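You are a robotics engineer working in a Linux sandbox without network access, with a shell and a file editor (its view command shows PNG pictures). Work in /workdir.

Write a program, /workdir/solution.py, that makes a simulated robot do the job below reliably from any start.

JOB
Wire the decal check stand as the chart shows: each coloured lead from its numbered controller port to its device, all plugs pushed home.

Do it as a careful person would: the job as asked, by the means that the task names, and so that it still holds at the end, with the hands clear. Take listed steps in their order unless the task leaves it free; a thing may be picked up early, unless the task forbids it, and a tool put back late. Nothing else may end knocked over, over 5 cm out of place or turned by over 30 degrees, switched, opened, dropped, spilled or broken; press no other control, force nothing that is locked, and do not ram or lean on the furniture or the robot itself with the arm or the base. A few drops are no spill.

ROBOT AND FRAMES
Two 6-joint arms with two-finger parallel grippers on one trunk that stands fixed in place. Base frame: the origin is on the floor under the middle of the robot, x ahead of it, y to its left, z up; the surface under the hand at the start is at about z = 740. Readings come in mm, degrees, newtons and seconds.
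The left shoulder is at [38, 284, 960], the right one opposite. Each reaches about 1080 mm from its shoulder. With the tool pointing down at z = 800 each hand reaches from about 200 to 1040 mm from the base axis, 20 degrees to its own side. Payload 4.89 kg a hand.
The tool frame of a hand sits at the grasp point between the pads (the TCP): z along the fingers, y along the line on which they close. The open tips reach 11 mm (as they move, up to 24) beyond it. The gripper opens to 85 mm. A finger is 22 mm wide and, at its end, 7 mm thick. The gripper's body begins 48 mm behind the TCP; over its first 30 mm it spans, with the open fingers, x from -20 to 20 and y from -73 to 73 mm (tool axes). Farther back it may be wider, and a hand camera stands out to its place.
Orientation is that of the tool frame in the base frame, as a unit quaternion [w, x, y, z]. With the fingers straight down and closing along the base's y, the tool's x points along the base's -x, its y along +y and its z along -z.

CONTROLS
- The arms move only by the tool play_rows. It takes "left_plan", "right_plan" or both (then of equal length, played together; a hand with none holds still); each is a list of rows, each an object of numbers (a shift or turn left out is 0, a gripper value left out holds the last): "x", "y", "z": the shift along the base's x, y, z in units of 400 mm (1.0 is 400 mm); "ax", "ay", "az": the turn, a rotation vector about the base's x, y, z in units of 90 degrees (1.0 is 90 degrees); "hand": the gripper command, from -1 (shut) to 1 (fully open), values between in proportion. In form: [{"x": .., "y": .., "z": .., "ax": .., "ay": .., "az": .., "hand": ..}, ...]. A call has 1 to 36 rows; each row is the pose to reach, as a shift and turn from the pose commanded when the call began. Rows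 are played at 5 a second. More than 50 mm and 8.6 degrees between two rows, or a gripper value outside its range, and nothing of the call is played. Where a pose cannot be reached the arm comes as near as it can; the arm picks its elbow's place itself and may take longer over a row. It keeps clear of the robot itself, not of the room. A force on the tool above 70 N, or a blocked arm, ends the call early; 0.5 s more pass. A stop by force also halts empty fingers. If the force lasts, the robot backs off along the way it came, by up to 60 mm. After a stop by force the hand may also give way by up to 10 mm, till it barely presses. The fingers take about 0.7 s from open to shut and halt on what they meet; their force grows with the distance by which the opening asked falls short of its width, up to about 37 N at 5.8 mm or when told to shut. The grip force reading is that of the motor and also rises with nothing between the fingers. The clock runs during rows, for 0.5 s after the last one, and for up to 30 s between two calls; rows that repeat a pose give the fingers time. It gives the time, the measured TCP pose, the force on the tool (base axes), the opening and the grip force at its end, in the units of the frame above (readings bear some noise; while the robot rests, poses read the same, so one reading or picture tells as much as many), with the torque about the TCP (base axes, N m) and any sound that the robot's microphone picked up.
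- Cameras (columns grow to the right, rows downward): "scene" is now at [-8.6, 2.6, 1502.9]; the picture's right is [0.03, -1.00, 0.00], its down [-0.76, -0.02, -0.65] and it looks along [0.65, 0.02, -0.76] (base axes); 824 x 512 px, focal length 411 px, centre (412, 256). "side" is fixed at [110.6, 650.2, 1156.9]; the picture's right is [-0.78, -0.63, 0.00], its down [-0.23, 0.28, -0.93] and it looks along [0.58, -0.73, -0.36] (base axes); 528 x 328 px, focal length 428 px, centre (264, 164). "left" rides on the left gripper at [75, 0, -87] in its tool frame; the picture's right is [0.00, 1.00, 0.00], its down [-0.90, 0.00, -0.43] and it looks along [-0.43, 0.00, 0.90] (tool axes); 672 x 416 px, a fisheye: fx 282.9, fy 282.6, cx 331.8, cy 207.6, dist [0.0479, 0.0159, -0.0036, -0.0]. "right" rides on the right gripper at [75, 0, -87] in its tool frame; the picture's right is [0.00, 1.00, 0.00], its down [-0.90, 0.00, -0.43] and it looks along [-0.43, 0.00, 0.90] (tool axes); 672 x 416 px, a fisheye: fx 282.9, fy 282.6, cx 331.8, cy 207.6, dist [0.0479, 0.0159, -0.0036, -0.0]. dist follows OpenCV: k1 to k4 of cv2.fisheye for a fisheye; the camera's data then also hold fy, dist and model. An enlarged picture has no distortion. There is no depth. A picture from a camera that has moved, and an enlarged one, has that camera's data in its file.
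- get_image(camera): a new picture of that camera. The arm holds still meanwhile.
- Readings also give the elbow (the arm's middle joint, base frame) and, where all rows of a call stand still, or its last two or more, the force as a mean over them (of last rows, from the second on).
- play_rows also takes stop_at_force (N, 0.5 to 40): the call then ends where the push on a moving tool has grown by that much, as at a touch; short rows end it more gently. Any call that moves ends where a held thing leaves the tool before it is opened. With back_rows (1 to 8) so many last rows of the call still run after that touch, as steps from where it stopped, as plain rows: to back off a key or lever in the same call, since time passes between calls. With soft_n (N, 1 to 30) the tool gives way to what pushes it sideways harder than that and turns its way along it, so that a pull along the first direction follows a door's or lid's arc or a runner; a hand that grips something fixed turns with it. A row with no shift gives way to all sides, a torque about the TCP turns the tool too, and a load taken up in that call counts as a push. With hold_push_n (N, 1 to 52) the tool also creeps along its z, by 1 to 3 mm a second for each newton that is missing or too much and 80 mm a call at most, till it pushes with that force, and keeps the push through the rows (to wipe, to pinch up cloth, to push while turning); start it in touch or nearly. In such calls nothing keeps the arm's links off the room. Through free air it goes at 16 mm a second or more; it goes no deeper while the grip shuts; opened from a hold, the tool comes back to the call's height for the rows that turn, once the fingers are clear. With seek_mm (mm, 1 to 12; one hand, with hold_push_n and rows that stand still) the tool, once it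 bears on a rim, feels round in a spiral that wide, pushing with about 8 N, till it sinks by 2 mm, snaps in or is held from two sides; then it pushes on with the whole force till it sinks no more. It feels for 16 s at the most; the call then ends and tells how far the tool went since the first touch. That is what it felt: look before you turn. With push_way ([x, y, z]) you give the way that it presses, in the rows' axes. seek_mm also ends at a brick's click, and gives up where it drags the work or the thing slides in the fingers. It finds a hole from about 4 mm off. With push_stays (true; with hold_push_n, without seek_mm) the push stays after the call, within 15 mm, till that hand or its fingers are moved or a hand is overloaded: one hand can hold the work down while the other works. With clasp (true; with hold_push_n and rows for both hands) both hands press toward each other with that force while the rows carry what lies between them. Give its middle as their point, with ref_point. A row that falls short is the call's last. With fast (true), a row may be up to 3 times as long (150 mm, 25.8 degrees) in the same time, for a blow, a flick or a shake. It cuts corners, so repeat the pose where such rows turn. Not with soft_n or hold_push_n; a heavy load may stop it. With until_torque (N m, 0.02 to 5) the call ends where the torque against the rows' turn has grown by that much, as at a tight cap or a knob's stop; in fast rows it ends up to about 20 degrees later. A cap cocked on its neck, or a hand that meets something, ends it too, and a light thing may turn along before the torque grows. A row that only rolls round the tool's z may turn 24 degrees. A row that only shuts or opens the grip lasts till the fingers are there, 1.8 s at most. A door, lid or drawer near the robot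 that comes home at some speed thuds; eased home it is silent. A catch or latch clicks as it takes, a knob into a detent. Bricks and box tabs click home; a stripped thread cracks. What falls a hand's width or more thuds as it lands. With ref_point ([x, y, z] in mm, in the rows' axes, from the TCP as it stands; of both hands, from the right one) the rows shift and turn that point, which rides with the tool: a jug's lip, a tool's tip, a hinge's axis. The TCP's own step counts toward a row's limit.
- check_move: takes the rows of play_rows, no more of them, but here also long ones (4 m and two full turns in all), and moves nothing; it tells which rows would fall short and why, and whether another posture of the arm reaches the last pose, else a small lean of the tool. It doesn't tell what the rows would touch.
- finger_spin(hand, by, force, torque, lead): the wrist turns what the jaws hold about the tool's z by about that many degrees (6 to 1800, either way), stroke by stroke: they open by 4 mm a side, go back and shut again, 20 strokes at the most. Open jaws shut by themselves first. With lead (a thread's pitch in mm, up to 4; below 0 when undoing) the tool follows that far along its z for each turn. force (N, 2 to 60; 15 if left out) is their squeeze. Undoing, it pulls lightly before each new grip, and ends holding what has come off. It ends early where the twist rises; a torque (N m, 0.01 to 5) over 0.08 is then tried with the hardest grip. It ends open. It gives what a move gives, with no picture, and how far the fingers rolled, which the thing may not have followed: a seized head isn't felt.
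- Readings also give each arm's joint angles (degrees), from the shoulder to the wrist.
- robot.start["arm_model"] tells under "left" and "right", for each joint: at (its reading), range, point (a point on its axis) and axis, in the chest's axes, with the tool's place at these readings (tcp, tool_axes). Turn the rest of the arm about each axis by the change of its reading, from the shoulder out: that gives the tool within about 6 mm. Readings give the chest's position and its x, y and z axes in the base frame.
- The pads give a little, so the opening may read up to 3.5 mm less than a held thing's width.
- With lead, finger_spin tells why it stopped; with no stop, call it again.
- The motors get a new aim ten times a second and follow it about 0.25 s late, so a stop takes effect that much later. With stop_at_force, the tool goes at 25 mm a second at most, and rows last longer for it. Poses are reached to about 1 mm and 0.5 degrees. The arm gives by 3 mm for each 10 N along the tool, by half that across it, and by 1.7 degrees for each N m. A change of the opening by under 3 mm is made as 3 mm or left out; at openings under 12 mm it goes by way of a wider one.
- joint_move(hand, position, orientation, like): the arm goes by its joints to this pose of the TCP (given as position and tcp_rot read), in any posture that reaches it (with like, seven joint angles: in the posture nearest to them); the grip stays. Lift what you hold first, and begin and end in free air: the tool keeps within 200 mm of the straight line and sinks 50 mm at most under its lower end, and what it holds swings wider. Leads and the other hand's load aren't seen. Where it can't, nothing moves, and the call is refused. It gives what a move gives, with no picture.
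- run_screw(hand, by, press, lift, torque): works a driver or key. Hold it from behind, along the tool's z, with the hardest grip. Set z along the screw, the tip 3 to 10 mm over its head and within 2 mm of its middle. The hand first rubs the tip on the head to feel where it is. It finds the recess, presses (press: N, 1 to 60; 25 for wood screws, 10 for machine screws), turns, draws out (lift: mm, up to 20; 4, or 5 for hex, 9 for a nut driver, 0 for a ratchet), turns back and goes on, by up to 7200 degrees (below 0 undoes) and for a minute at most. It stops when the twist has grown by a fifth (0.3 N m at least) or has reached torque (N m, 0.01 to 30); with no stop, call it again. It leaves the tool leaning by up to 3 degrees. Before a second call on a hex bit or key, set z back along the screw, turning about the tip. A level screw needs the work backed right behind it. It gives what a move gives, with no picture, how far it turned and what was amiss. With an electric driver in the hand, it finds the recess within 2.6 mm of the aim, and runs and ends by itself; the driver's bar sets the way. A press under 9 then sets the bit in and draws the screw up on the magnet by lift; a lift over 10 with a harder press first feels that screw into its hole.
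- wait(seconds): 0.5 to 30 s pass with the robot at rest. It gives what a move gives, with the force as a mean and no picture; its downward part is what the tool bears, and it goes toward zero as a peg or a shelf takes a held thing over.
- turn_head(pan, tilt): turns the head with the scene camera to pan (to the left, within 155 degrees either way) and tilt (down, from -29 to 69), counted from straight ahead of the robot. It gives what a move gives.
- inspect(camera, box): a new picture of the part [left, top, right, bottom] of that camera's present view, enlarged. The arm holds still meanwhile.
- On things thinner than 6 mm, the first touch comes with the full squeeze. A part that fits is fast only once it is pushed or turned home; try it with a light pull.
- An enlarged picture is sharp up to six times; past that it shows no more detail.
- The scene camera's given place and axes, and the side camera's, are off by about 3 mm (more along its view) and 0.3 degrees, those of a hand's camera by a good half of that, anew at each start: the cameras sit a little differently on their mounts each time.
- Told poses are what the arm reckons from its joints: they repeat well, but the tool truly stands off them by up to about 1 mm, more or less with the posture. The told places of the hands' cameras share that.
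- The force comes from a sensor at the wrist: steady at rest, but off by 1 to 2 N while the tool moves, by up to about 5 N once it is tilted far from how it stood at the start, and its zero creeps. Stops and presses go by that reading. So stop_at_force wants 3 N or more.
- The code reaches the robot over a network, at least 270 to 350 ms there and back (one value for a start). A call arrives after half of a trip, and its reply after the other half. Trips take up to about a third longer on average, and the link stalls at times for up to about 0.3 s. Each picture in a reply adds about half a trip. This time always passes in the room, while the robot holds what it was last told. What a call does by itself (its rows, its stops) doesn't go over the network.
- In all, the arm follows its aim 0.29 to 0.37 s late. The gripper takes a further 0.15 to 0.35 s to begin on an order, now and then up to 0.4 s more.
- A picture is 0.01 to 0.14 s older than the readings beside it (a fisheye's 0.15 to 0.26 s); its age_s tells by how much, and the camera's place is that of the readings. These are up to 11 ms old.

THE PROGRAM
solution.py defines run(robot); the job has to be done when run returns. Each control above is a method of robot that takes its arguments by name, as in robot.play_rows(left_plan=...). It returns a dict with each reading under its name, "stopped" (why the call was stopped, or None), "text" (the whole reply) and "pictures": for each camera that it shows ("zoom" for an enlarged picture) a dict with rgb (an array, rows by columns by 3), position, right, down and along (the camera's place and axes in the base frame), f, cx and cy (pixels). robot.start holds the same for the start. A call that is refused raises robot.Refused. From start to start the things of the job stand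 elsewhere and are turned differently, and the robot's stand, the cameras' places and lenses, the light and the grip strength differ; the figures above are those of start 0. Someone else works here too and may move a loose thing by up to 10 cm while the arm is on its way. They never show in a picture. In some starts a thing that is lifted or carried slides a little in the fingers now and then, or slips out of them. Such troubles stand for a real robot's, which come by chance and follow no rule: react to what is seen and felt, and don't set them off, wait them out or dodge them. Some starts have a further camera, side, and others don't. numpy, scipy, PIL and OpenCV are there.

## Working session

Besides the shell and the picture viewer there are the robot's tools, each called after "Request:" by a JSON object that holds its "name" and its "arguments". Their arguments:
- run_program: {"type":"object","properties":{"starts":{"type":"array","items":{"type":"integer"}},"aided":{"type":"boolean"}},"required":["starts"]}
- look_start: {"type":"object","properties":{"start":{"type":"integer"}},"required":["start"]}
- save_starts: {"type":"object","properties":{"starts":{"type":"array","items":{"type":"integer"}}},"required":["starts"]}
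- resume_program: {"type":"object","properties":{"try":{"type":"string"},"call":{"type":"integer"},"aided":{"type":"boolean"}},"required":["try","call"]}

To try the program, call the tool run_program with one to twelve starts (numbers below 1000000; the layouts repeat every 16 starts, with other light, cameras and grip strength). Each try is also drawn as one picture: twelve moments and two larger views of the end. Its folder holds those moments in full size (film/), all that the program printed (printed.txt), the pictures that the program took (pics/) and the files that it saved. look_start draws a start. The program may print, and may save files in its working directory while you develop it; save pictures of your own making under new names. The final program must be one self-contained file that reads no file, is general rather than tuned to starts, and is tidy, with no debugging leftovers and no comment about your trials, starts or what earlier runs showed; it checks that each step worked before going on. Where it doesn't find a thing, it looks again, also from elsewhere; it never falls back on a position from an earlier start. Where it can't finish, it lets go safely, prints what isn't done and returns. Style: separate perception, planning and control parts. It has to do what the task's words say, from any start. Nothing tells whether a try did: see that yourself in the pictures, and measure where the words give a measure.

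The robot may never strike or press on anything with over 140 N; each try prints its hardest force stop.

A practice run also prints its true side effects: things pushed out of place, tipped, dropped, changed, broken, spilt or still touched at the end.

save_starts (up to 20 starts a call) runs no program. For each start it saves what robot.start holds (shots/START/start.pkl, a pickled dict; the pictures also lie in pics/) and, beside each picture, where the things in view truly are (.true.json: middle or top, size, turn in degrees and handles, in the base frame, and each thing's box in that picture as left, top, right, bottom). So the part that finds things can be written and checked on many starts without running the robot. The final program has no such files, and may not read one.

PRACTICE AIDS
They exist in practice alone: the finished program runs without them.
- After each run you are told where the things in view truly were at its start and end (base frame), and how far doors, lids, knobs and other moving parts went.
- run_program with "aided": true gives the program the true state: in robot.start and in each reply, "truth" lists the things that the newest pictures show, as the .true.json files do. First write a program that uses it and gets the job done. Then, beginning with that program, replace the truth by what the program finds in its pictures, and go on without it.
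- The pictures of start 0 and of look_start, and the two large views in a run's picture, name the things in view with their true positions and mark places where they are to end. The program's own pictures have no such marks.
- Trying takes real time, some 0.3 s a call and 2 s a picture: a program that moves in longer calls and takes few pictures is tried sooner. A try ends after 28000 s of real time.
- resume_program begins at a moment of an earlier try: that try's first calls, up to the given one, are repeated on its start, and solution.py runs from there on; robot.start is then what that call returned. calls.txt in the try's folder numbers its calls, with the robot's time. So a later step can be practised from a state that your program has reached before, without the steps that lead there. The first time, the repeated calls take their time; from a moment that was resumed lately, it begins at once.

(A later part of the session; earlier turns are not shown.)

```bash
cd /workdir; ls; wc -l src/*.py; cat src/a_head.py src/b_stand.py
```

```text
_m.py
base.py
dbg.py
dev.py
ex.py
geo.py
hv.py
lg.sh
mk.py
pics
runs
sheet.py
shots
solution.py
src
src_v1
start0
t1.py
t2.py
t3.py
t4.py
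t5.py
t6.py
t7.py
t8.py
t9.py
v
x1.py
  159 src/a_head.py
  318 src/b_stand.py
  251 src/c_plugs.py
  225 src/d_plan.py
  122 src/e_control.py
  337 src/f_job.py
 1412 total
"""Wire the decal check stand: each coloured lead from its controller port to its device.

Parts: geometry, perception (pictures -> things), planning (things -> grasps and their order),
control (arm motions) and the job that ties them together. Units are mm, degrees and newtons.
"""
from collections import Counter
from contextlib import suppress
from copy import copy
from dataclasses import dataclass, field, replace
from functools import lru_cache

import cv2
import numpy as np
from scipy import ndimage
from scipy.optimize import least_squares, linear_sum_assignment
from scipy.spatial.transform import Rotation

TABLE_Z = 740.0
PORT_HEIGHT = 30.0          # of a port's middle over the table; the hand cameras measure it anew
BOX_HEIGHT = 60.0
PORT_COUNT = 6
BODY_LENGTH = 30.0          # the part of a plug that is gripped
BODY_HEIGHT = 14.0
SLEEVE_LENGTH = 11.0        # the tapered part between body and cord
CORD_WIDTH = 4.0
CORD_LENGTH = 390.0
CORD_STEP = 4.0             # between the points of a traced cord
HANDS = ("left", "right")
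UP = np.array([0.0, 0.0, 1.0])

# Hue bands of the leads in degrees; the white lead is told by its brightness.
HUES = {"red": (-25, 10), "orange": (10, 35), "yellow": (35, 72), "green": (95, 175), "blue": (200, 255)}
COLOURS = (*HUES, "white")


@dataclass(frozen=True)
class Kind:
    """A kind of connector: the plug's body and metal nose, and the area of its port."""
    name: str
    width: float
    nose: float
    port_area: float
    flat: bool


KINDS = (Kind("jack", 14.0, 14.0, 16.0, False),
         Kind("barrel", 14.0, 9.0, 33.0, False),
         Kind("flat", 18.0, 9.0, 75.0, True))


# ---------------------------------------------------------------------------- geometry

def heading(yaw):
    """The level unit vector at this angle from the base's x."""
    angle = np.radians(yaw)
    return np.stack([np.cos(angle), np.sin(angle), np.zeros_like(angle)], axis=-1)


def wrap(angle):
    return (angle + 180.0) % 360.0 - 180.0


def yaw_of(vector):
    return float(np.degrees(np.arctan2(vector[1], vector[0])))


def level_axes(yaw, pitch=0.0):
    """Rows ahead, left and up of a thing that points along `yaw`, its nose raised by `pitch`."""
    return Rotation.from_euler("ZY", [yaw, -pitch], degrees=True).as_matrix().T


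def tool_rotation(yaw, lean):
    """Fingers down, closing across `yaw`, their tips leaning ahead by `lean`."""
    return Rotation.from_euler("ZY", [yaw, 180.0 - lean], degrees=True)


class Picture:
    """A picture with its camera (pinhole or fisheye)."""

    def __init__(self, data):
        self.rgb = np.ascontiguousarray(data["rgb"])
        self.position = np.array(data["position"], float)
        u, _, vt = np.linalg.svd(np.array([data["right"], data["down"], data["along"]], float))
        self.axes = u @ vt
        self.focal = np.array([data["f"], data.get("fy", data["f"])], float)
        self.centre = np.array([data["cx"], data["cy"]], float)
        self.dist = np.array(data["dist"], float) if data.get("model") == "fisheye" else None
        self.size = np.array(self.rgb.shape[1::-1])

    def moved(self, shift):
        picture = copy(self)
        picture.position = self.position + shift
        return picture

    def project(self, points):
        q = (np.asarray(points, float) - self.position) @ self.axes.T
        if self.dist is None:
            return q[..., :2] / np.maximum(q[..., 2:], 1e-3) * self.focal + self.centre
        r = np.hypot(q[..., 0], q[..., 1]) + 1e-9
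        theta = np.arctan2(r, q[..., 2])
        bent = theta * np.polyval([*self.dist[::-1], 1.0], theta * theta)
        return q[..., :2] * (bent / r)[..., None] * self.focal + self.centre

    def sample(self, points):
        """The colours at which a grid of points is seen; black outside the picture."""
        uv = np.clip(self.project(points), -9999, 9999).astype(np.float32)
        return cv2.remap(self.rgb, uv[..., 0], uv[..., 1], cv2.INTER_LINEAR).astype(np.float32)

    def box_round(self, points):
        uv = self.project(points)
        low = np.clip(uv.min(0), 0, self.size - 20)
        high = np.clip(uv.max(0), low + 20, self.size)
        return [int(v) for v in (*low, *high)]


class Sheet:
    """A grid on a plane in the room: rows run along `first`, columns along `second`."""

    def __init__(self, origin, first, second, first_range, second_range, step):
        self.first, self.second, self.step = np.asarray(first), np.asarray(second), step
        self.corner = np.asarray(origin) + first_range[0] * self.first + second_range[0] * self.second
        self.shape = tuple(int(round((r[1] - r[0]) / step)) + 1 for r in (first_range, second_range))

    def point(self, row, col):
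        row, col = np.asarray(row, float)[..., None], np.asarray(col, float)[..., None]
        return self.corner + self.step * (row * self.first + col * self.second)

    def cell(self, points):
        offset = (np.asarray(points, float) - self.corner) / self.step
        return offset @ self.first, offset @ self.second

    def behind(self, points, eye):
        """Where the lines of sight from `eye` through the points meet the sheet."""
        normal = np.cross(self.first, self.second)
        sight = np.asarray(points, float) - eye
        return eye + sight * ((self.corner - eye) @ normal / (sight @ normal))[..., None]

    def points(self):
        return self.point(np.arange(self.shape[0])[:, None], np.arange(self.shape[1])[None, :])

    def read(self, image, points, outside=0.0):
        """The values of an image on this grid under the points."""
        rows, cols = self.cell(points)
        return ndimage.map_coordinates(image, [rows, cols], order=1, cval=outside)

    def cells(self, length):
        """A length as an odd number of cells."""
        return int(length / self.step) | 1


def level_sheet(origin, yaw, ahead, aside, step):
    return Sheet(origin, heading(yaw), heading(yaw + 90), ahead, aside, step)


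def block_corners(origin, yaw, ahead, aside, up):
    return np.array([origin + a * heading(yaw) + s * heading(yaw + 90) + u * UP
                     for a in ahead for s in aside for u in up])


# ---------------------------------------------------------------------------- perception: the stand

@dataclass(eq=False)
class Port:
    name: str
    kind: Kind
    place: np.ndarray                               # as the head sees it
    seen_by: dict = field(default_factory=dict)     # hand -> place as that hand's camera sees it
    colour: str = ""
    done: bool = False


@dataclass
class Stand:
    """The row of ports; `yaw` points into them."""
    middle: np.ndarray
    yaw: float
    controller: list
    devices: list
    room: float = 0.0           # from the ports to the table's front edge

    @property
    def ports(self):
        return self.controller + self.devices

    def seated(self, colour):
        """The ports that hold a plug of this colour."""
        return [port for port in self.ports if port.colour == colour and port.done]

    def free(self, colour):
        """The ports that wait for a plug of this colour, from the right to the left."""
        return sorted((port for port in self.ports if port.colour == colour and not port.done),
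                      key=lambda port: self.side(port.place))

    def home(self, port, hand=None):
        """The port's plug as it sits when it is pushed home."""
        place = port.seen_by.get(hand, port.place) - BODY_LENGTH / 2 * heading(self.yaw)
        return Plug(port.colour, port.kind, place, level_axes(self.yaw))

    def gap(self, points):
        """How far the points lie in front of the ports."""
        return (self.middle - points) @ heading(self.yaw)

    def side(self, points):
        """How far the points lie to the left of the stand's middle."""
        return (points - self.middle) @ heading(self.yaw + 90)

    def at(self, gap, side, z):
        point = self.middle - gap * heading(self.yaw) + side * heading(self.yaw + 90)
        return np.array([point[0], point[1], z])


def darkness(image, size):
    """How much darker than its surroundings each pixel of a mark under `size` pixels is (0..1)."""
    grey = cv2.GaussianBlur(image.mean(2), (0, 0), 0.8)
    ground = cv2.morphologyEx(grey, cv2.MORPH_CLOSE, np.ones((size, size), np.uint8))
    return (ground - grey) / (ground + 1.0)


def colour_likeness(image, grey):
    """For each hue band how surely a pixel has it (0..1); the colour cast is taken from `grey`."""
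    balanced = np.ascontiguousarray(image / np.maximum(grey, 1.0), dtype=np.float32)
    hue, saturation, value = cv2.split(cv2.cvtColor(balanced, cv2.COLOR_RGB2HSV))
    hue = np.where(hue > 300, hue - 360, hue)
    vivid = np.clip((saturation - 0.22) / 0.32, 0, 1) * (saturation * value > 0.1)
    return {name: vivid * ((hue >= low) & (hue < high)) for name, (low, high) in HUES.items()}


def find_controller(picture):
    """Places where the blue-grey controller may stand, the likeliest first."""
    sheet = level_sheet((TABLE_Z + BOX_HEIGHT - 10) * UP, 0, (300, 1300), (-800, 800), 5.0)
    image = cv2.GaussianBlur(picture.sample(sheet.points()), (0, 0), 1) + 1
    light = image.mean(2)
    lit = light > 0.6 * np.percentile(light, 75)
    blueness = (image[..., 2] - image[..., 0]) / (image[..., 2] + image[..., 0])
    blueness -= np.median(blueness[lit])
    tinted = (lit & (blueness > 0.03) & (blueness < 0.17)).astype(np.float32)
    score = cv2.blur(tinted, (52, 22)) - 0.8 * cv2.blur(tinted, (110, 60))
    places = []
    while len(places) < 2 and score.max() > 0.3:
        row, col = np.unravel_index(score.argmax(), score.shape)
        places.append(sheet.point(row, col))
        score[max(row - 25, 0):row + 25, max(col - 40, 0):col + 40] = 0
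    return places


def find_holes(picture, sheet, tallest):
    """Small lone dark marks on a sheet whose columns run along the row of ports: (place, area)."""
    image = picture.sample(sheet.points())
    dark = darkness(image, sheet.cells(tallest + 4))
    dark[ndimage.maximum_filter(image.max(2) == 0, 7)] = 0
    labels, _ = ndimage.label(dark > 0.2)
    holes, pad, beside = [], sheet.cells(1.5), sheet.cells(8)
    for index, (rows, cols) in enumerate(ndimage.find_objects(labels), 1):
        height, width = (rows.stop - rows.start) * sheet.step, (cols.stop - cols.start) * sheet.step
        if not (2 <= height <= tallest and 2.5 <= width <= 19) or min(rows.start, cols.start) < pad:
            continue
        band = labels[rows, max(cols.start - beside, 0):cols.stop + beside]
        if np.mean((band != 0) & (band != index)) > 0.03 or np.mean(labels[rows, cols] == index) < 0.55:
            continue
        patch = dark[rows.start - pad:rows.stop + pad, cols.start - pad:cols.stop + pad]
        if patch.max() < 0.3:
            continue
        weight = np.clip((patch / patch.max() - 0.35) / 0.3, 0, 1)
        row, col = ndimage.center_of_mass(weight)
        holes.append((sheet.point(rows.start - pad + row, cols.start - pad + col),
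                      weight.sum() * sheet.step ** 2))
    return holes


def find_stand(pictures, near):
    """The stand from enlarged head pictures: a straight row of ports, the controller's evenly spaced."""
    sheet = level_sheet([near[0], near[1], TABLE_Z + PORT_HEIGHT], 0, (-170, 70), (-520, 520), 0.5)
    holes = []
    for picture in pictures:
        for place, area in find_holes(picture, sheet, 13):
            sight = place - picture.position
            if all(np.linalg.norm(place - other) > 8 for other, _ in holes):
                holes.append((place, area * abs(sight[2] / sight[0])))
    holes.sort(key=lambda hole: -hole[0][1])
    places = np.array([place for place, _ in holes])
    for i, j in zip(*np.triu_indices(len(holes), 2 * PORT_COUNT - 1)):
        yaw = yaw_of(places[i] - places[j]) - 90
        row = np.flatnonzero(np.abs((places - places[i]) @ heading(yaw)) < 3.5)
        if len(row) != 2 * PORT_COUNT:
            continue
        steps = np.linalg.norm(np.diff(places[row], axis=0), axis=1)
        runs = np.lib.stride_tricks.sliding_window_view(steps, PORT_COUNT - 1)
        first = int(np.argmin(runs.max(1)))
        if np.ptp(runs[first]) > 4:
            continue
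        ports = [Port("", min(KINDS, key=lambda kind: abs(np.log(kind.port_area / holes[k][1]))), places[k])
                 for k in row]
        controller, devices = ports[first:first + PORT_COUNT], ports[:first] + ports[first + PORT_COUNT:]
        if sorted(p.kind.name for p in controller) != sorted(p.kind.name for p in devices):
            continue
        for number, (port, device) in enumerate(zip(controller, devices), 1):
            port.name, device.name = f"controller port {number}", f"device {number} from the left"
        return Stand(np.mean([p.place for p in controller], axis=0), yaw, controller, devices)
    return None


def measure_room(picture, stand):
    """How far the table reaches from the ports towards the robot."""
    sheet = level_sheet(stand.at(0, 0, TABLE_Z), stand.yaw + 180, (100, 450), (-350, 350), 2.0)
    light = np.median(picture.sample(sheet.points()).mean(2), axis=1)
    beyond = np.flatnonzero(light < 0.82 * np.median(light[:50]))
    return float(stand.gap(sheet.point(beyond[0] if len(beyond) else len(light), 0)))


def locate_ports(stand, pictures):
    """The ports' places by triangulation from one hand's pictures, or None."""
    across = heading(stand.yaw + 90)
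    origins, holes = [], []
    for picture in pictures:
        origin = stand.at(0, stand.side(picture.position), stand.middle[2])
        for place, _ in find_holes(picture, Sheet(origin, UP, across, (-24, 24), (-240, 240), 0.4), 9.5):
            origins.append(picture.position)
            holes.append(place)
    if len(holes) < 6:
        return None
    origins, ways = np.array(origins), np.array(holes) - origins
    level = origins + ways * ((stand.middle[2] - origins[:, 2]) / ways[:, 2])[:, None]
    offsets = level[:, None] - [port.place for port in stand.ports]
    index = np.linalg.norm(offsets, axis=2).argmin(1)
    offsets = offsets[np.arange(len(index)), index]
    apart = np.abs((offsets[:, None] - offsets) @ level_axes(stand.yaw).T)
    agree = (apart[..., 0] < 5) & (apart[..., 1] < 14)
    kept = agree[agree.sum(1).argmax()]
    index, origins, ways = index[kept], origins[kept], ways[kept] / np.linalg.norm(ways[kept], axis=1)[:, None]
    if len(index) < 6 or np.sum(np.bincount(index) > 1) < 2:
        return None
    sides = np.array([stand.side(port.place) for port in stand.ports])

    def places(x):
        return (stand.middle + x[:3] @ [heading(stand.yaw), across, UP]
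                + np.outer(sides * (1 + x[4] / 300) + x[5:], heading(stand.yaw + 90 + x[3])))

    def misses(x):
        return np.r_[np.cross(places(x)[index] - origins, ways).ravel(), 0.15 * x[5:], 0.05 * x[4]]

    fit = least_squares(misses, np.zeros(5 + len(sides)), loss="soft_l1", f_scale=0.4)
    miss = np.linalg.norm(fit.fun[:3 * len(index)].reshape(-1, 3), axis=1)
    return places(fit.x) if np.percentile(miss, 80) < 1.0 else None


# ---------------------------------------------------------------------------- perception: the chart

def lettering(dark):
    """The print in a darkness image as one strip of fixed size: its words in reading order, or None."""
    ink = dark > 0.45 * dark.max()
    lines = [line for line, in ndimage.find_objects(ndimage.label(ink.mean(1) > 0.04)[0])]
    if not lines or dark.max() < 0.25:
        return None
    tallest = max(line.stop - line.start for line in lines)
    strips = []
    for line in lines:
        height = line.stop - line.start
        if height < 0.6 * tallest:
            continue
        used = ndimage.binary_closing(np.pad(ink[line].any(0), height), np.ones(max(height // 5, 1)))
        strip = dark[line][:, used[height:-height]]
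        strips.append(cv2.resize(strip, (max(16 * strip.shape[1] // height, 1), 16), interpolation=cv2.INTER_AREA))
    strip = cv2.GaussianBlur(cv2.resize(np.hstack(strips), (128, 16), interpolation=cv2.INTER_AREA), (0, 0), 1.5)
    strip = strip - strip.mean(1, keepdims=True)
    return strip / (np.linalg.norm(strip) + 1e-9)


def read_label(stand, device, pictures):
    """The name that is printed on top of a device."""
    origin = device.place + (BOX_HEIGHT - PORT_HEIGHT) * UP
    picture = min(pictures, key=lambda p: np.abs(p.project(origin) / p.size - 0.5).max())
    sheet = Sheet(origin, -heading(stand.yaw), -heading(stand.yaw + 90), (-50, -2), (-38, 38), 0.25)
    dark = darkness(picture.sample(sheet.points()), sheet.cells(5))
    labels, _ = ndimage.label(dark > 0.45 * dark.max())
    for index in np.unique(np.r_[labels[0], labels[:, 0], labels[:, -1]]):
        if index:
            dark[labels == index] = 0
    return lettering(dark)


def chart_bars(image):
    """The drawn leads that have a hue: (colour, left end, right end) in pixels, from the top down."""
    bars = []
    for colour, likeness in colour_likeness(image, np.median(image, axis=(0, 1))).items():
        labels, _ = ndimage.label(likeness > 0.25)
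        found = []
        for index, (rows, cols) in enumerate(ndimage.find_objects(labels), 1):
            width = cols.stop - cols.start
            if width > 0.1 * image.shape[1] and width > 3.5 * (rows.stop - rows.start):
                v, u = np.nonzero(labels == index)
                line = np.polyfit(u, v, 1)
                found.append((width, [np.array([x, np.polyval(line, x)]) for x in (u.min(), u.max())]))
        if found:
            bars.append((colour, *max(found, key=lambda bar: bar[0])[1]))
    return sorted(bars, key=lambda bar: bar[2][1])


def read_chart(picture):
    """The chart's rows from port 1 on: (colour, the device's name as lettering), or None."""
    image = cv2.GaussianBlur(picture.rgb.astype(np.float32), (0, 0), 0.7)
    bars = chart_bars(image)
    if len(bars) != len(HUES):
        return None
    drops = np.diff([right[1] for _, _, right in bars])
    slots = np.r_[0, np.cumsum(np.round(drops / np.median(drops)))].astype(int)
    if slots[-1] >= PORT_COUNT:
        return None
    ends = np.polyfit(slots, [np.r_[left, right] for _, left, right in bars], 2)

    def row_darkness(slot, start, stop):
        """A strip along a row, from `start` to `stop` bar lengths beyond the bar's right end."""
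        left, right = np.polyval(ends, slot).reshape(2, 2)
        down = np.polyval(ends, slot + 0.5)[2:] - np.polyval(ends, slot - 0.5)[2:]
        grid = (right + np.linspace(start, stop, 420)[None, :, None] * (right - left)
                + np.linspace(-0.42, 0.42, 64)[:, None, None] * down).astype(np.float32)
        return darkness(cv2.remap(image, grid[..., 0], grid[..., 1], cv2.INTER_LINEAR,
                                  borderMode=cv2.BORDER_REPLICATE), 15)

    free = [s for s in range(slots[-1] - PORT_COUNT + 1, PORT_COUNT) if s not in slots]
    white = max(free, key=lambda s: np.median(row_darkness(s, -0.8, -0.2), axis=1).max())
    rows = sorted([(white, "white"), *zip(slots, (bar[0] for bar in bars))])
    chart = [(colour, lettering(row_darkness(slot, 0.025, 0.86))) for slot, colour in rows]
    return None if any(name is None for _, name in chart) else chart


def assign_colours(stand, chart, labels):
    """Give each port its lead's colour by matching the chart's names to the devices' labels."""
    if chart is None or any(label is None for label in labels):
        return False
    likeness = np.array([[max(np.sum(name * np.roll(label, shift, 1)) for shift in range(-2, 3))
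                          - 2.0 * (port.kind != device.kind)
                          for device, label in zip(stand.devices, labels)]
                         for port, (_, name) in zip(stand.controller, chart)])
    rows, cols = linear_sum_assignment(-likeness)
    if likeness[rows, cols].min() < -1 or likeness[rows, cols].mean() < 0.45:
        return False
    for row, col in zip(rows, cols):
        stand.controller[row].colour = stand.devices[col].colour = chart[row][0]
    return True


# ---------------------------------------------------------------------------- perception: the hand cameras

def finger_edges():
    """Points on the outline of the wide open fingers, and the ways outward from them, in tool axes."""
    edges = (((9.5, 43.5, 9.4), (9.5, 48.0, 9.4), (0.6, 0, 0.8), 10),
             ((5, 42.5, 10.3), (-5, 42.5, 10.3), (0, -1, 0), 10),
             ((-11, 42.5, 3), (-11, 42.5, -18), (0, -1, 0), 14))
    points = np.vstack([np.linspace(start, stop, count) for start, stop, _, count in edges])
    ways = np.vstack([np.tile(way, (count, 1)) for _, _, way, count in edges])
    return np.vstack([points, points * [1, -1, 1]]), np.vstack([ways, ways * [1, -1, 1]])


def camera_error(views):
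    """How far a hand's camera sits from its told place (tool axes), by where it sees the fingers.

    `views` holds (picture, tool position, tool rotation).
    """
    points, ways = finger_edges()
    greys = [np.log(cv2.GaussianBlur(picture.rgb.mean(2), (0, 0), 0.8) + 60) for picture, _, _ in views]

    def contrast(errors):
        total = 0.0
        for (picture, position, rotation), grey in zip(views, greys):
            outside, inside = (
                ndimage.map_coordinates(grey, picture.project(
                    position + (points + side * ways - errors[:, None]) @ rotation.as_matrix().T).T[::-1], order=1)
                for side in (0.4, -0.4))
            total = total + np.minimum(outside - inside, 0.5).mean(0)
        return total

    best = np.zeros(3)
    for reach, step in ((6.0, 0.5), (0.7, 0.1)):
        line = np.arange(-reach, reach + step / 2, step)
        errors = best + np.stack(np.meshgrid(line, line, line), -1).reshape(-1, 3)
        best = errors[contrast(errors).argmax()]
    return best
```

```bash
cd /workdir; cat src/c_plugs.py
```

```text
# ---------------------------------------------------------------------------- perception: plugs and cords

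@dataclass(eq=False)
class Plug:
    colour: str
    kind: Kind
    place: np.ndarray           # the middle of its body
    axes: np.ndarray            # rows: towards its nose, left, up
    score: float = 0.0

    @property
    def yaw(self):
        return yaw_of(self.axes[0])

    @property
    def tip(self):
        return self.place + (BODY_LENGTH / 2 + self.kind.nose) * self.axes[0]

    @property
    def tail(self):
        return self.place - (BODY_LENGTH / 2 + SLEEVE_LENGTH) * self.axes[0]


@lru_cache(maxsize=None)
def plug_parts(kind):
    """The corners of a plug's convex parts (body, sleeve, start of the cord, nose) in its own axes."""
    angles = np.linspace(0, 2 * np.pi, 16, endpoint=False)

    def rings(*sections):
        return np.vstack([np.c_[np.full(16, x), r * np.cos(angles), r * np.sin(angles)] for x, r in sections])

    end, radius = BODY_LENGTH / 2, BODY_HEIGHT / 2
    if kind.flat:
        ball = rings(*((3 * np.sin(a), 3 * np.cos(a)) for a in np.radians([-90, -60, -30, 0, 30, 60, 90])))
        body = np.vstack([ball + corner for corner in block_corners(
            np.zeros(3), 0, (3 - end, end - 3), (3 - kind.width / 2, kind.width / 2 - 3), (3 - radius, radius - 3))])
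    else:
        body = rings((end, radius), (1.7 - end, radius), (0.5 - end, radius - 0.5), (-end, radius - 1.7))
    tail, half = -end - SLEEVE_LENGTH, 6.0 if kind.flat else 2.8
    return (body, rings((-end, 4.5), (tail, 3.0)), rings((tail, CORD_WIDTH / 2), (tail - 20, CORD_WIDTH / 2)),
            block_corners(np.zeros(3), 0, (end, end + kind.nose), (-half, half), (-2.5, 2.5)))


def draw_plug(sheet, eye, plug, with_nose=False):
    """How much of each cell of the sheet the plug covers, as seen from `eye`."""
    fine = 3
    image = np.zeros((sheet.shape[0] * fine, sheet.shape[1] * fine), np.uint8)
    for part in plug_parts(plug.kind)[:None if with_nose else -1]:
        rows, cols = sheet.cell(sheet.behind(plug.place + part @ plug.axes, eye))
        corners = np.round((np.c_[cols, rows] * fine + fine // 2) * 16).astype(np.int32)
        cv2.fillConvexPoly(image, cv2.convexHull(corners), 255, shift=4)
    return cv2.resize(image, sheet.shape[::-1], interpolation=cv2.INTER_AREA).astype(np.float32) / 255


def match_plug(likeness, sheet, eye, guess, reach, blur):
    """The guess shifted along the sheet, by `reach` (ahead, aside) at most, to where it fits best."""
    normal = np.cross(sheet.first, sheet.second)
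    aside = np.cross(normal, guess.axes[0])
    aside /= np.linalg.norm(aside)
    frame = sheet.behind(guess.place, eye), np.cross(aside, normal), aside
    span = np.array([[-40.0, 30.0], [-20.0, 20.0]])
    inner = Sheet(*frame, *span, sheet.step)
    outer = Sheet(*frame, *(span + np.outer(reach, [-1, 1])), sheet.step)
    shape = draw_plug(inner, eye, guess)
    outline = shape - cv2.GaussianBlur(shape, (0, 0), blur / sheet.step, borderType=cv2.BORDER_REPLICATE)
    patch = sheet.read(likeness, outer.points())
    scores = (cv2.matchTemplate(patch, outline / np.sum(outline * shape), cv2.TM_CCORR)
              * cv2.matchTemplate(patch, shape / shape.sum(), cv2.TM_CCORR))
    row, col = np.unravel_index(scores.argmax(), scores.shape)
    return replace(guess, place=guess.place + outer.point(row, col) - inner.corner, score=float(scores[row, col]))


@dataclass
class LooseEnd:
    """A plug that isn't plugged in, its half of the cord, and the leads that lie on that."""
    plug: Plug
    cord: np.ndarray
    crossings: list


class Obstacles:
    """The cells of a level sheet over which something lies or hangs."""

    def __init__(self, sheet, blocked):
        self.sheet, self.blocked = sheet, blocked.astype(np.float32)
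        self.clearance = cv2.distanceTransform((~blocked).astype(np.uint8), cv2.DIST_L2, 3) * sheet.step

    def area(self, place, yaw, ahead, aside):
        return int(np.sum(self.sheet.read(self.blocked, level_sheet(place, yaw, ahead, aside, 1.0).points()) > 0.5))

    def distance(self, points):
        return self.sheet.read(self.clearance, points, outside=50.0)


class TableView:
    """The leads in front of the stand as one picture shows them on a level sheet."""

    def __init__(self, picture, sheet, stand, least_gap=-6.0):
        self.eye, self.sheet, self.stand = picture.position, sheet, stand
        points = sheet.points()
        image = picture.sample(points)
        seen = ndimage.minimum_filter(image.max(2) > 12, 5) & (stand.gap(points) > least_gap)
        image = cv2.GaussianBlur(image, (0, 0), 0.6)
        grey = np.median(image[seen], axis=0) if seen.any() else np.ones(3)
        self.likeness = colour_likeness(image, grey)
        for likeness in self.likeness.values():
            likeness *= seen & (self.wide(likeness) < 0.1)
        tinted = ndimage.maximum_filter(sum(self.likeness.values()), 3) > 0.2
        self.likeness["white"] = self.whiteness(image.mean(2), seen & ~tinted) * (image.mean(2) > 0.85 * grey.mean())
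        self.leads = np.minimum(sum(self.likeness.values()), 1)

    def wide(self, image):
        """The image without the bright things that are as narrow as plugs."""
        return cv2.morphologyEx(image, cv2.MORPH_OPEN, np.ones((self.sheet.cells(36),) * 2))

    def whiteness(self, grey, plain):
        """Narrow things that are brighter than the table round them (0..1); `plain` is what has no hue."""
        stride = self.sheet.cells(4)
        coarse = np.where(ndimage.minimum_filter(plain, self.sheet.cells(5)), grey, 255)[::stride, ::stride]
        table = cv2.resize(ndimage.median_filter(coarse, int(64 / stride / self.sheet.step) | 1), grey.shape[::-1])
        table = np.maximum(table, self.wide(grey))
        expected = np.minimum(0.16 * table, np.maximum(0.6 * (255 - table), 6))
        return np.clip(((grey - table) / (expected + 1e-3) - 0.3) / 0.5, 0, 1) * plain

    def match(self, guess, turns, reach):
        """The best fit near a guess; another lead's cord may lie on a part of the plug."""
        evidence = 0.7 * self.likeness[guess.colour] + 0.3 * self.leads
        return max((match_plug(evidence, self.sheet, self.eye, replace(guess, axes=level_axes(guess.yaw + turn)),
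                               reach, 3.0) for turn in turns), key=lambda plug: plug.score)

    def plugs(self, colour, kind):
        """The plugs of one colour, the clearest first."""
        size = self.sheet.cells(11)
        filled = cv2.GaussianBlur(cv2.blur(self.likeness[colour], (size, size)), (0, 0), 2.5 / self.sheet.step)
        found = []
        for _ in range(5):
            row, col = np.unravel_index(filled.argmax(), filled.shape)
            if filled[row, col] < 0.45:
                break
            cv2.circle(filled, (int(col), int(row)), self.sheet.cells(8), 0, -1)
            rough = self.match(Plug(colour, kind, self.sheet.point(row, col), level_axes(0)), range(0, 360, 15), (16, 5))
            plug = self.match(rough, [way + turn for way in (0, 180) for turn in range(-12, 13, 3)], (8, 3))
            if plug.score > 0.15 and all(np.linalg.norm(plug.place - other.place) > 11 for other in found):
                found.append(plug)
                filled[ndimage.maximum_filter(draw_plug(self.sheet, self.eye, plug) > 0, 5)] = 0
        return sorted(found, key=lambda plug: -plug.score)

    def follow(self, colour, start, yaw, length, doubt=2.0):
        """The points of a cord on the sheet, from near `start` on, as far as it can be seen."""
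        own = cv2.GaussianBlur(self.likeness[colour], (0, 0), 1.0 / self.sheet.step)
        evidence = np.maximum(own, 0.4 * self.leads)
        turns = np.arange(-24.0, 25.0, 6.0)
        offsets = np.arange(-doubt, doubt + 0.5)
        paths = self.sheet.behind(start, self.eye) + offsets[:, None, None] * heading(yaw + 90)
        yaws, scores = np.full(len(offsets), float(yaw)), -0.05 * np.abs(offsets)
        for _ in range(int(length / CORD_STEP)):
            parents = np.repeat(np.arange(len(yaws)), len(turns))
            scores = (scores[:, None] - 0.25 * (turns / 24) ** 2).ravel()
            yaws = (yaws[:, None] + turns).ravel()
            ends = paths[parents, -1] + CORD_STEP * heading(yaws)
            scores += self.sheet.read(evidence, ends)
            order = np.argsort(-scores)
            states = np.round(np.c_[ends[:, :2], yaws / 12]) @ [1e7, 1e3, 1]
            kept = order[np.sort(np.unique(states[order], return_index=True)[1])[:120]]
            paths = np.concatenate([paths[parents[kept]], ends[kept, None]], axis=1)
            yaws, scores = yaws[kept], scores[kept]
        seen = np.r_[0, np.flatnonzero(self.sheet.read(own, paths[0]) > 0.3)]
        lost = np.flatnonzero(np.diff(seen) * CORD_STEP > 34)
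        return paths[0, :seen[lost[0] if len(lost) else -1] + 1]

    def cord(self, plug, length=CORD_LENGTH / 2):
        return self.follow(plug.colour, plug.tail, plug.yaw + 180, length)

    def crossings(self, colour, cord):
        """Where other leads lie on a cord: (how far along it, their colour)."""
        along = np.arange(0, (len(cord) - 1) * CORD_STEP + 1)
        points = np.stack([np.interp(along, np.arange(len(cord)) * CORD_STEP, axis) for axis in cord.T], axis=-1)
        hidden = self.sheet.read(ndimage.maximum_filter(self.likeness[colour], self.sheet.cells(2)), points) < 0.5
        found = []
        for other in set(COLOURS) - {colour}:
            near = self.sheet.read(cv2.blur(self.likeness[other], (self.sheet.cells(13),) * 2), points) > 0.16
            over = hidden & near & (self.sheet.read(self.likeness[other], points) > 0.4)
            found += [(distance, other) for distance in along[over & ~np.r_[over[1:], False]]]
        return sorted(found)

    def far_end(self, plug):
        """A guess at the lead's other plug: where the cord from this one ends, or None."""
        cord = self.cord(plug, CORD_LENGTH + 60)
        if len(cord) * CORD_STEP < CORD_LENGTH / 2:
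            return None
        return replace(plug, place=cord[-4], axes=level_axes(yaw_of(cord[-1] - cord[-7])), score=0.0)

    def loose_ends(self):
        """For each colour that has free ports, its loose ends."""
        stand, ends = self.stand, {}
        taken = [self.sheet.behind(stand.home(port).place, self.eye) for port in stand.ports if port.done]
        for colour in COLOURS:
            free = stand.free(colour)
            if not free:
                continue
            plugs = [plug for plug in self.plugs(colour, free[0].kind)
                     if all(np.linalg.norm(place - plug.place) > 20 for place in taken)][:len(free)]
            known = plugs + [stand.home(port) for port in stand.seated(colour)]
            if len(known) == 1:
                plugs += filter(None, [self.far_end(known[0])])
            cords = [self.cord(plug) for plug in plugs]
            ends[colour] = [LooseEnd(plug, cord, self.crossings(colour, cord)) for plug, cord in zip(plugs, cords)]
        return ends

    def obstacles(self, colour, cord, plug=None):
        """All that may lie or hang in the fingers' way, but for this piece of cord and its plug."""
        sheet = self.sheet
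        mine = np.zeros(sheet.shape, np.uint8)
        cv2.polylines(mine, [np.round(np.c_[sheet.cell(cord)[::-1]]).astype(np.int32)], False, 1, sheet.cells(8))
        if plug is not None:
            mine |= ndimage.maximum_filter(draw_plug(sheet, self.eye, plug, True) > 0.5, sheet.cells(5))
        alike = (self.likeness[colour] > 0.2) | (self.likeness["white"] > 0.2)
        things = ndimage.binary_opening((self.leads > 0.4) & ~((mine > 0) & alike),
                                        np.ones((int(2 / sheet.step),) * 2))
        hanging = things & (sum(self.likeness[c] * bool(self.stand.seated(c)) for c in COLOURS) > 0.3)
        points = sheet.points()
        sag = np.clip((self.stand.gap(points) - 60) / 110, 0, 1)
        blocked = np.zeros(sheet.shape, bool)
        for height in np.arange(2.0, PORT_HEIGHT + 1, 3.5):
            points[..., 2] = TABLE_Z + height
            mask = things if height < 10 else hanging
            blocked |= ((sheet.read(mask.astype(np.float32), sheet.behind(points, self.eye)) > 0.5)
                        & (height <= PORT_HEIGHT - 17 * sag))
        return Obstacles(sheet, blocked)


def find_held_plug(picture, guess):
    """The plug between the fingers, by its edges; it may have slid or tipped in their plane."""
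    sheet = Sheet(guess.place, guess.axes[0], guess.axes[1], (-56, 46), (-24, 24), 0.25)
    image = cv2.GaussianBlur(picture.sample(sheet.points()), (0, 0), 1.0)
    if guess.colour == "white":
        strength = np.log(image.mean(2) + 10) / 0.03
    else:
        chroma = np.ptp(image, axis=2) * colour_likeness(image, np.percentile(image, 70, axis=(0, 1)))[guess.colour]
        strength = np.log(chroma + 25) / 0.15
    edges = np.tanh(strength - cv2.GaussianBlur(strength, (0, 0), 0.8 / sheet.step))
    edges[np.abs((sheet.points() - guess.place) @ guess.axes[1]) > guess.kind.width / 2 - 1.5] = 0
    fits = []
    for pitch in np.arange(-30, 31, 1.0):
        axes = Rotation.from_rotvec(-pitch * guess.axes[1], degrees=True).apply(guess.axes)
        plug = match_plug(0.5 + edges / 2, sheet, picture.position, replace(guess, axes=axes), (12, 1), 0.8)
        doubt = (pitch / 60) ** 2 + (np.linalg.norm(plug.place - guess.place) / 25) ** 2
        fits.append((plug.score * (1 - doubt), plug))
    return max(fits, key=lambda fit: fit[0])[1]
```

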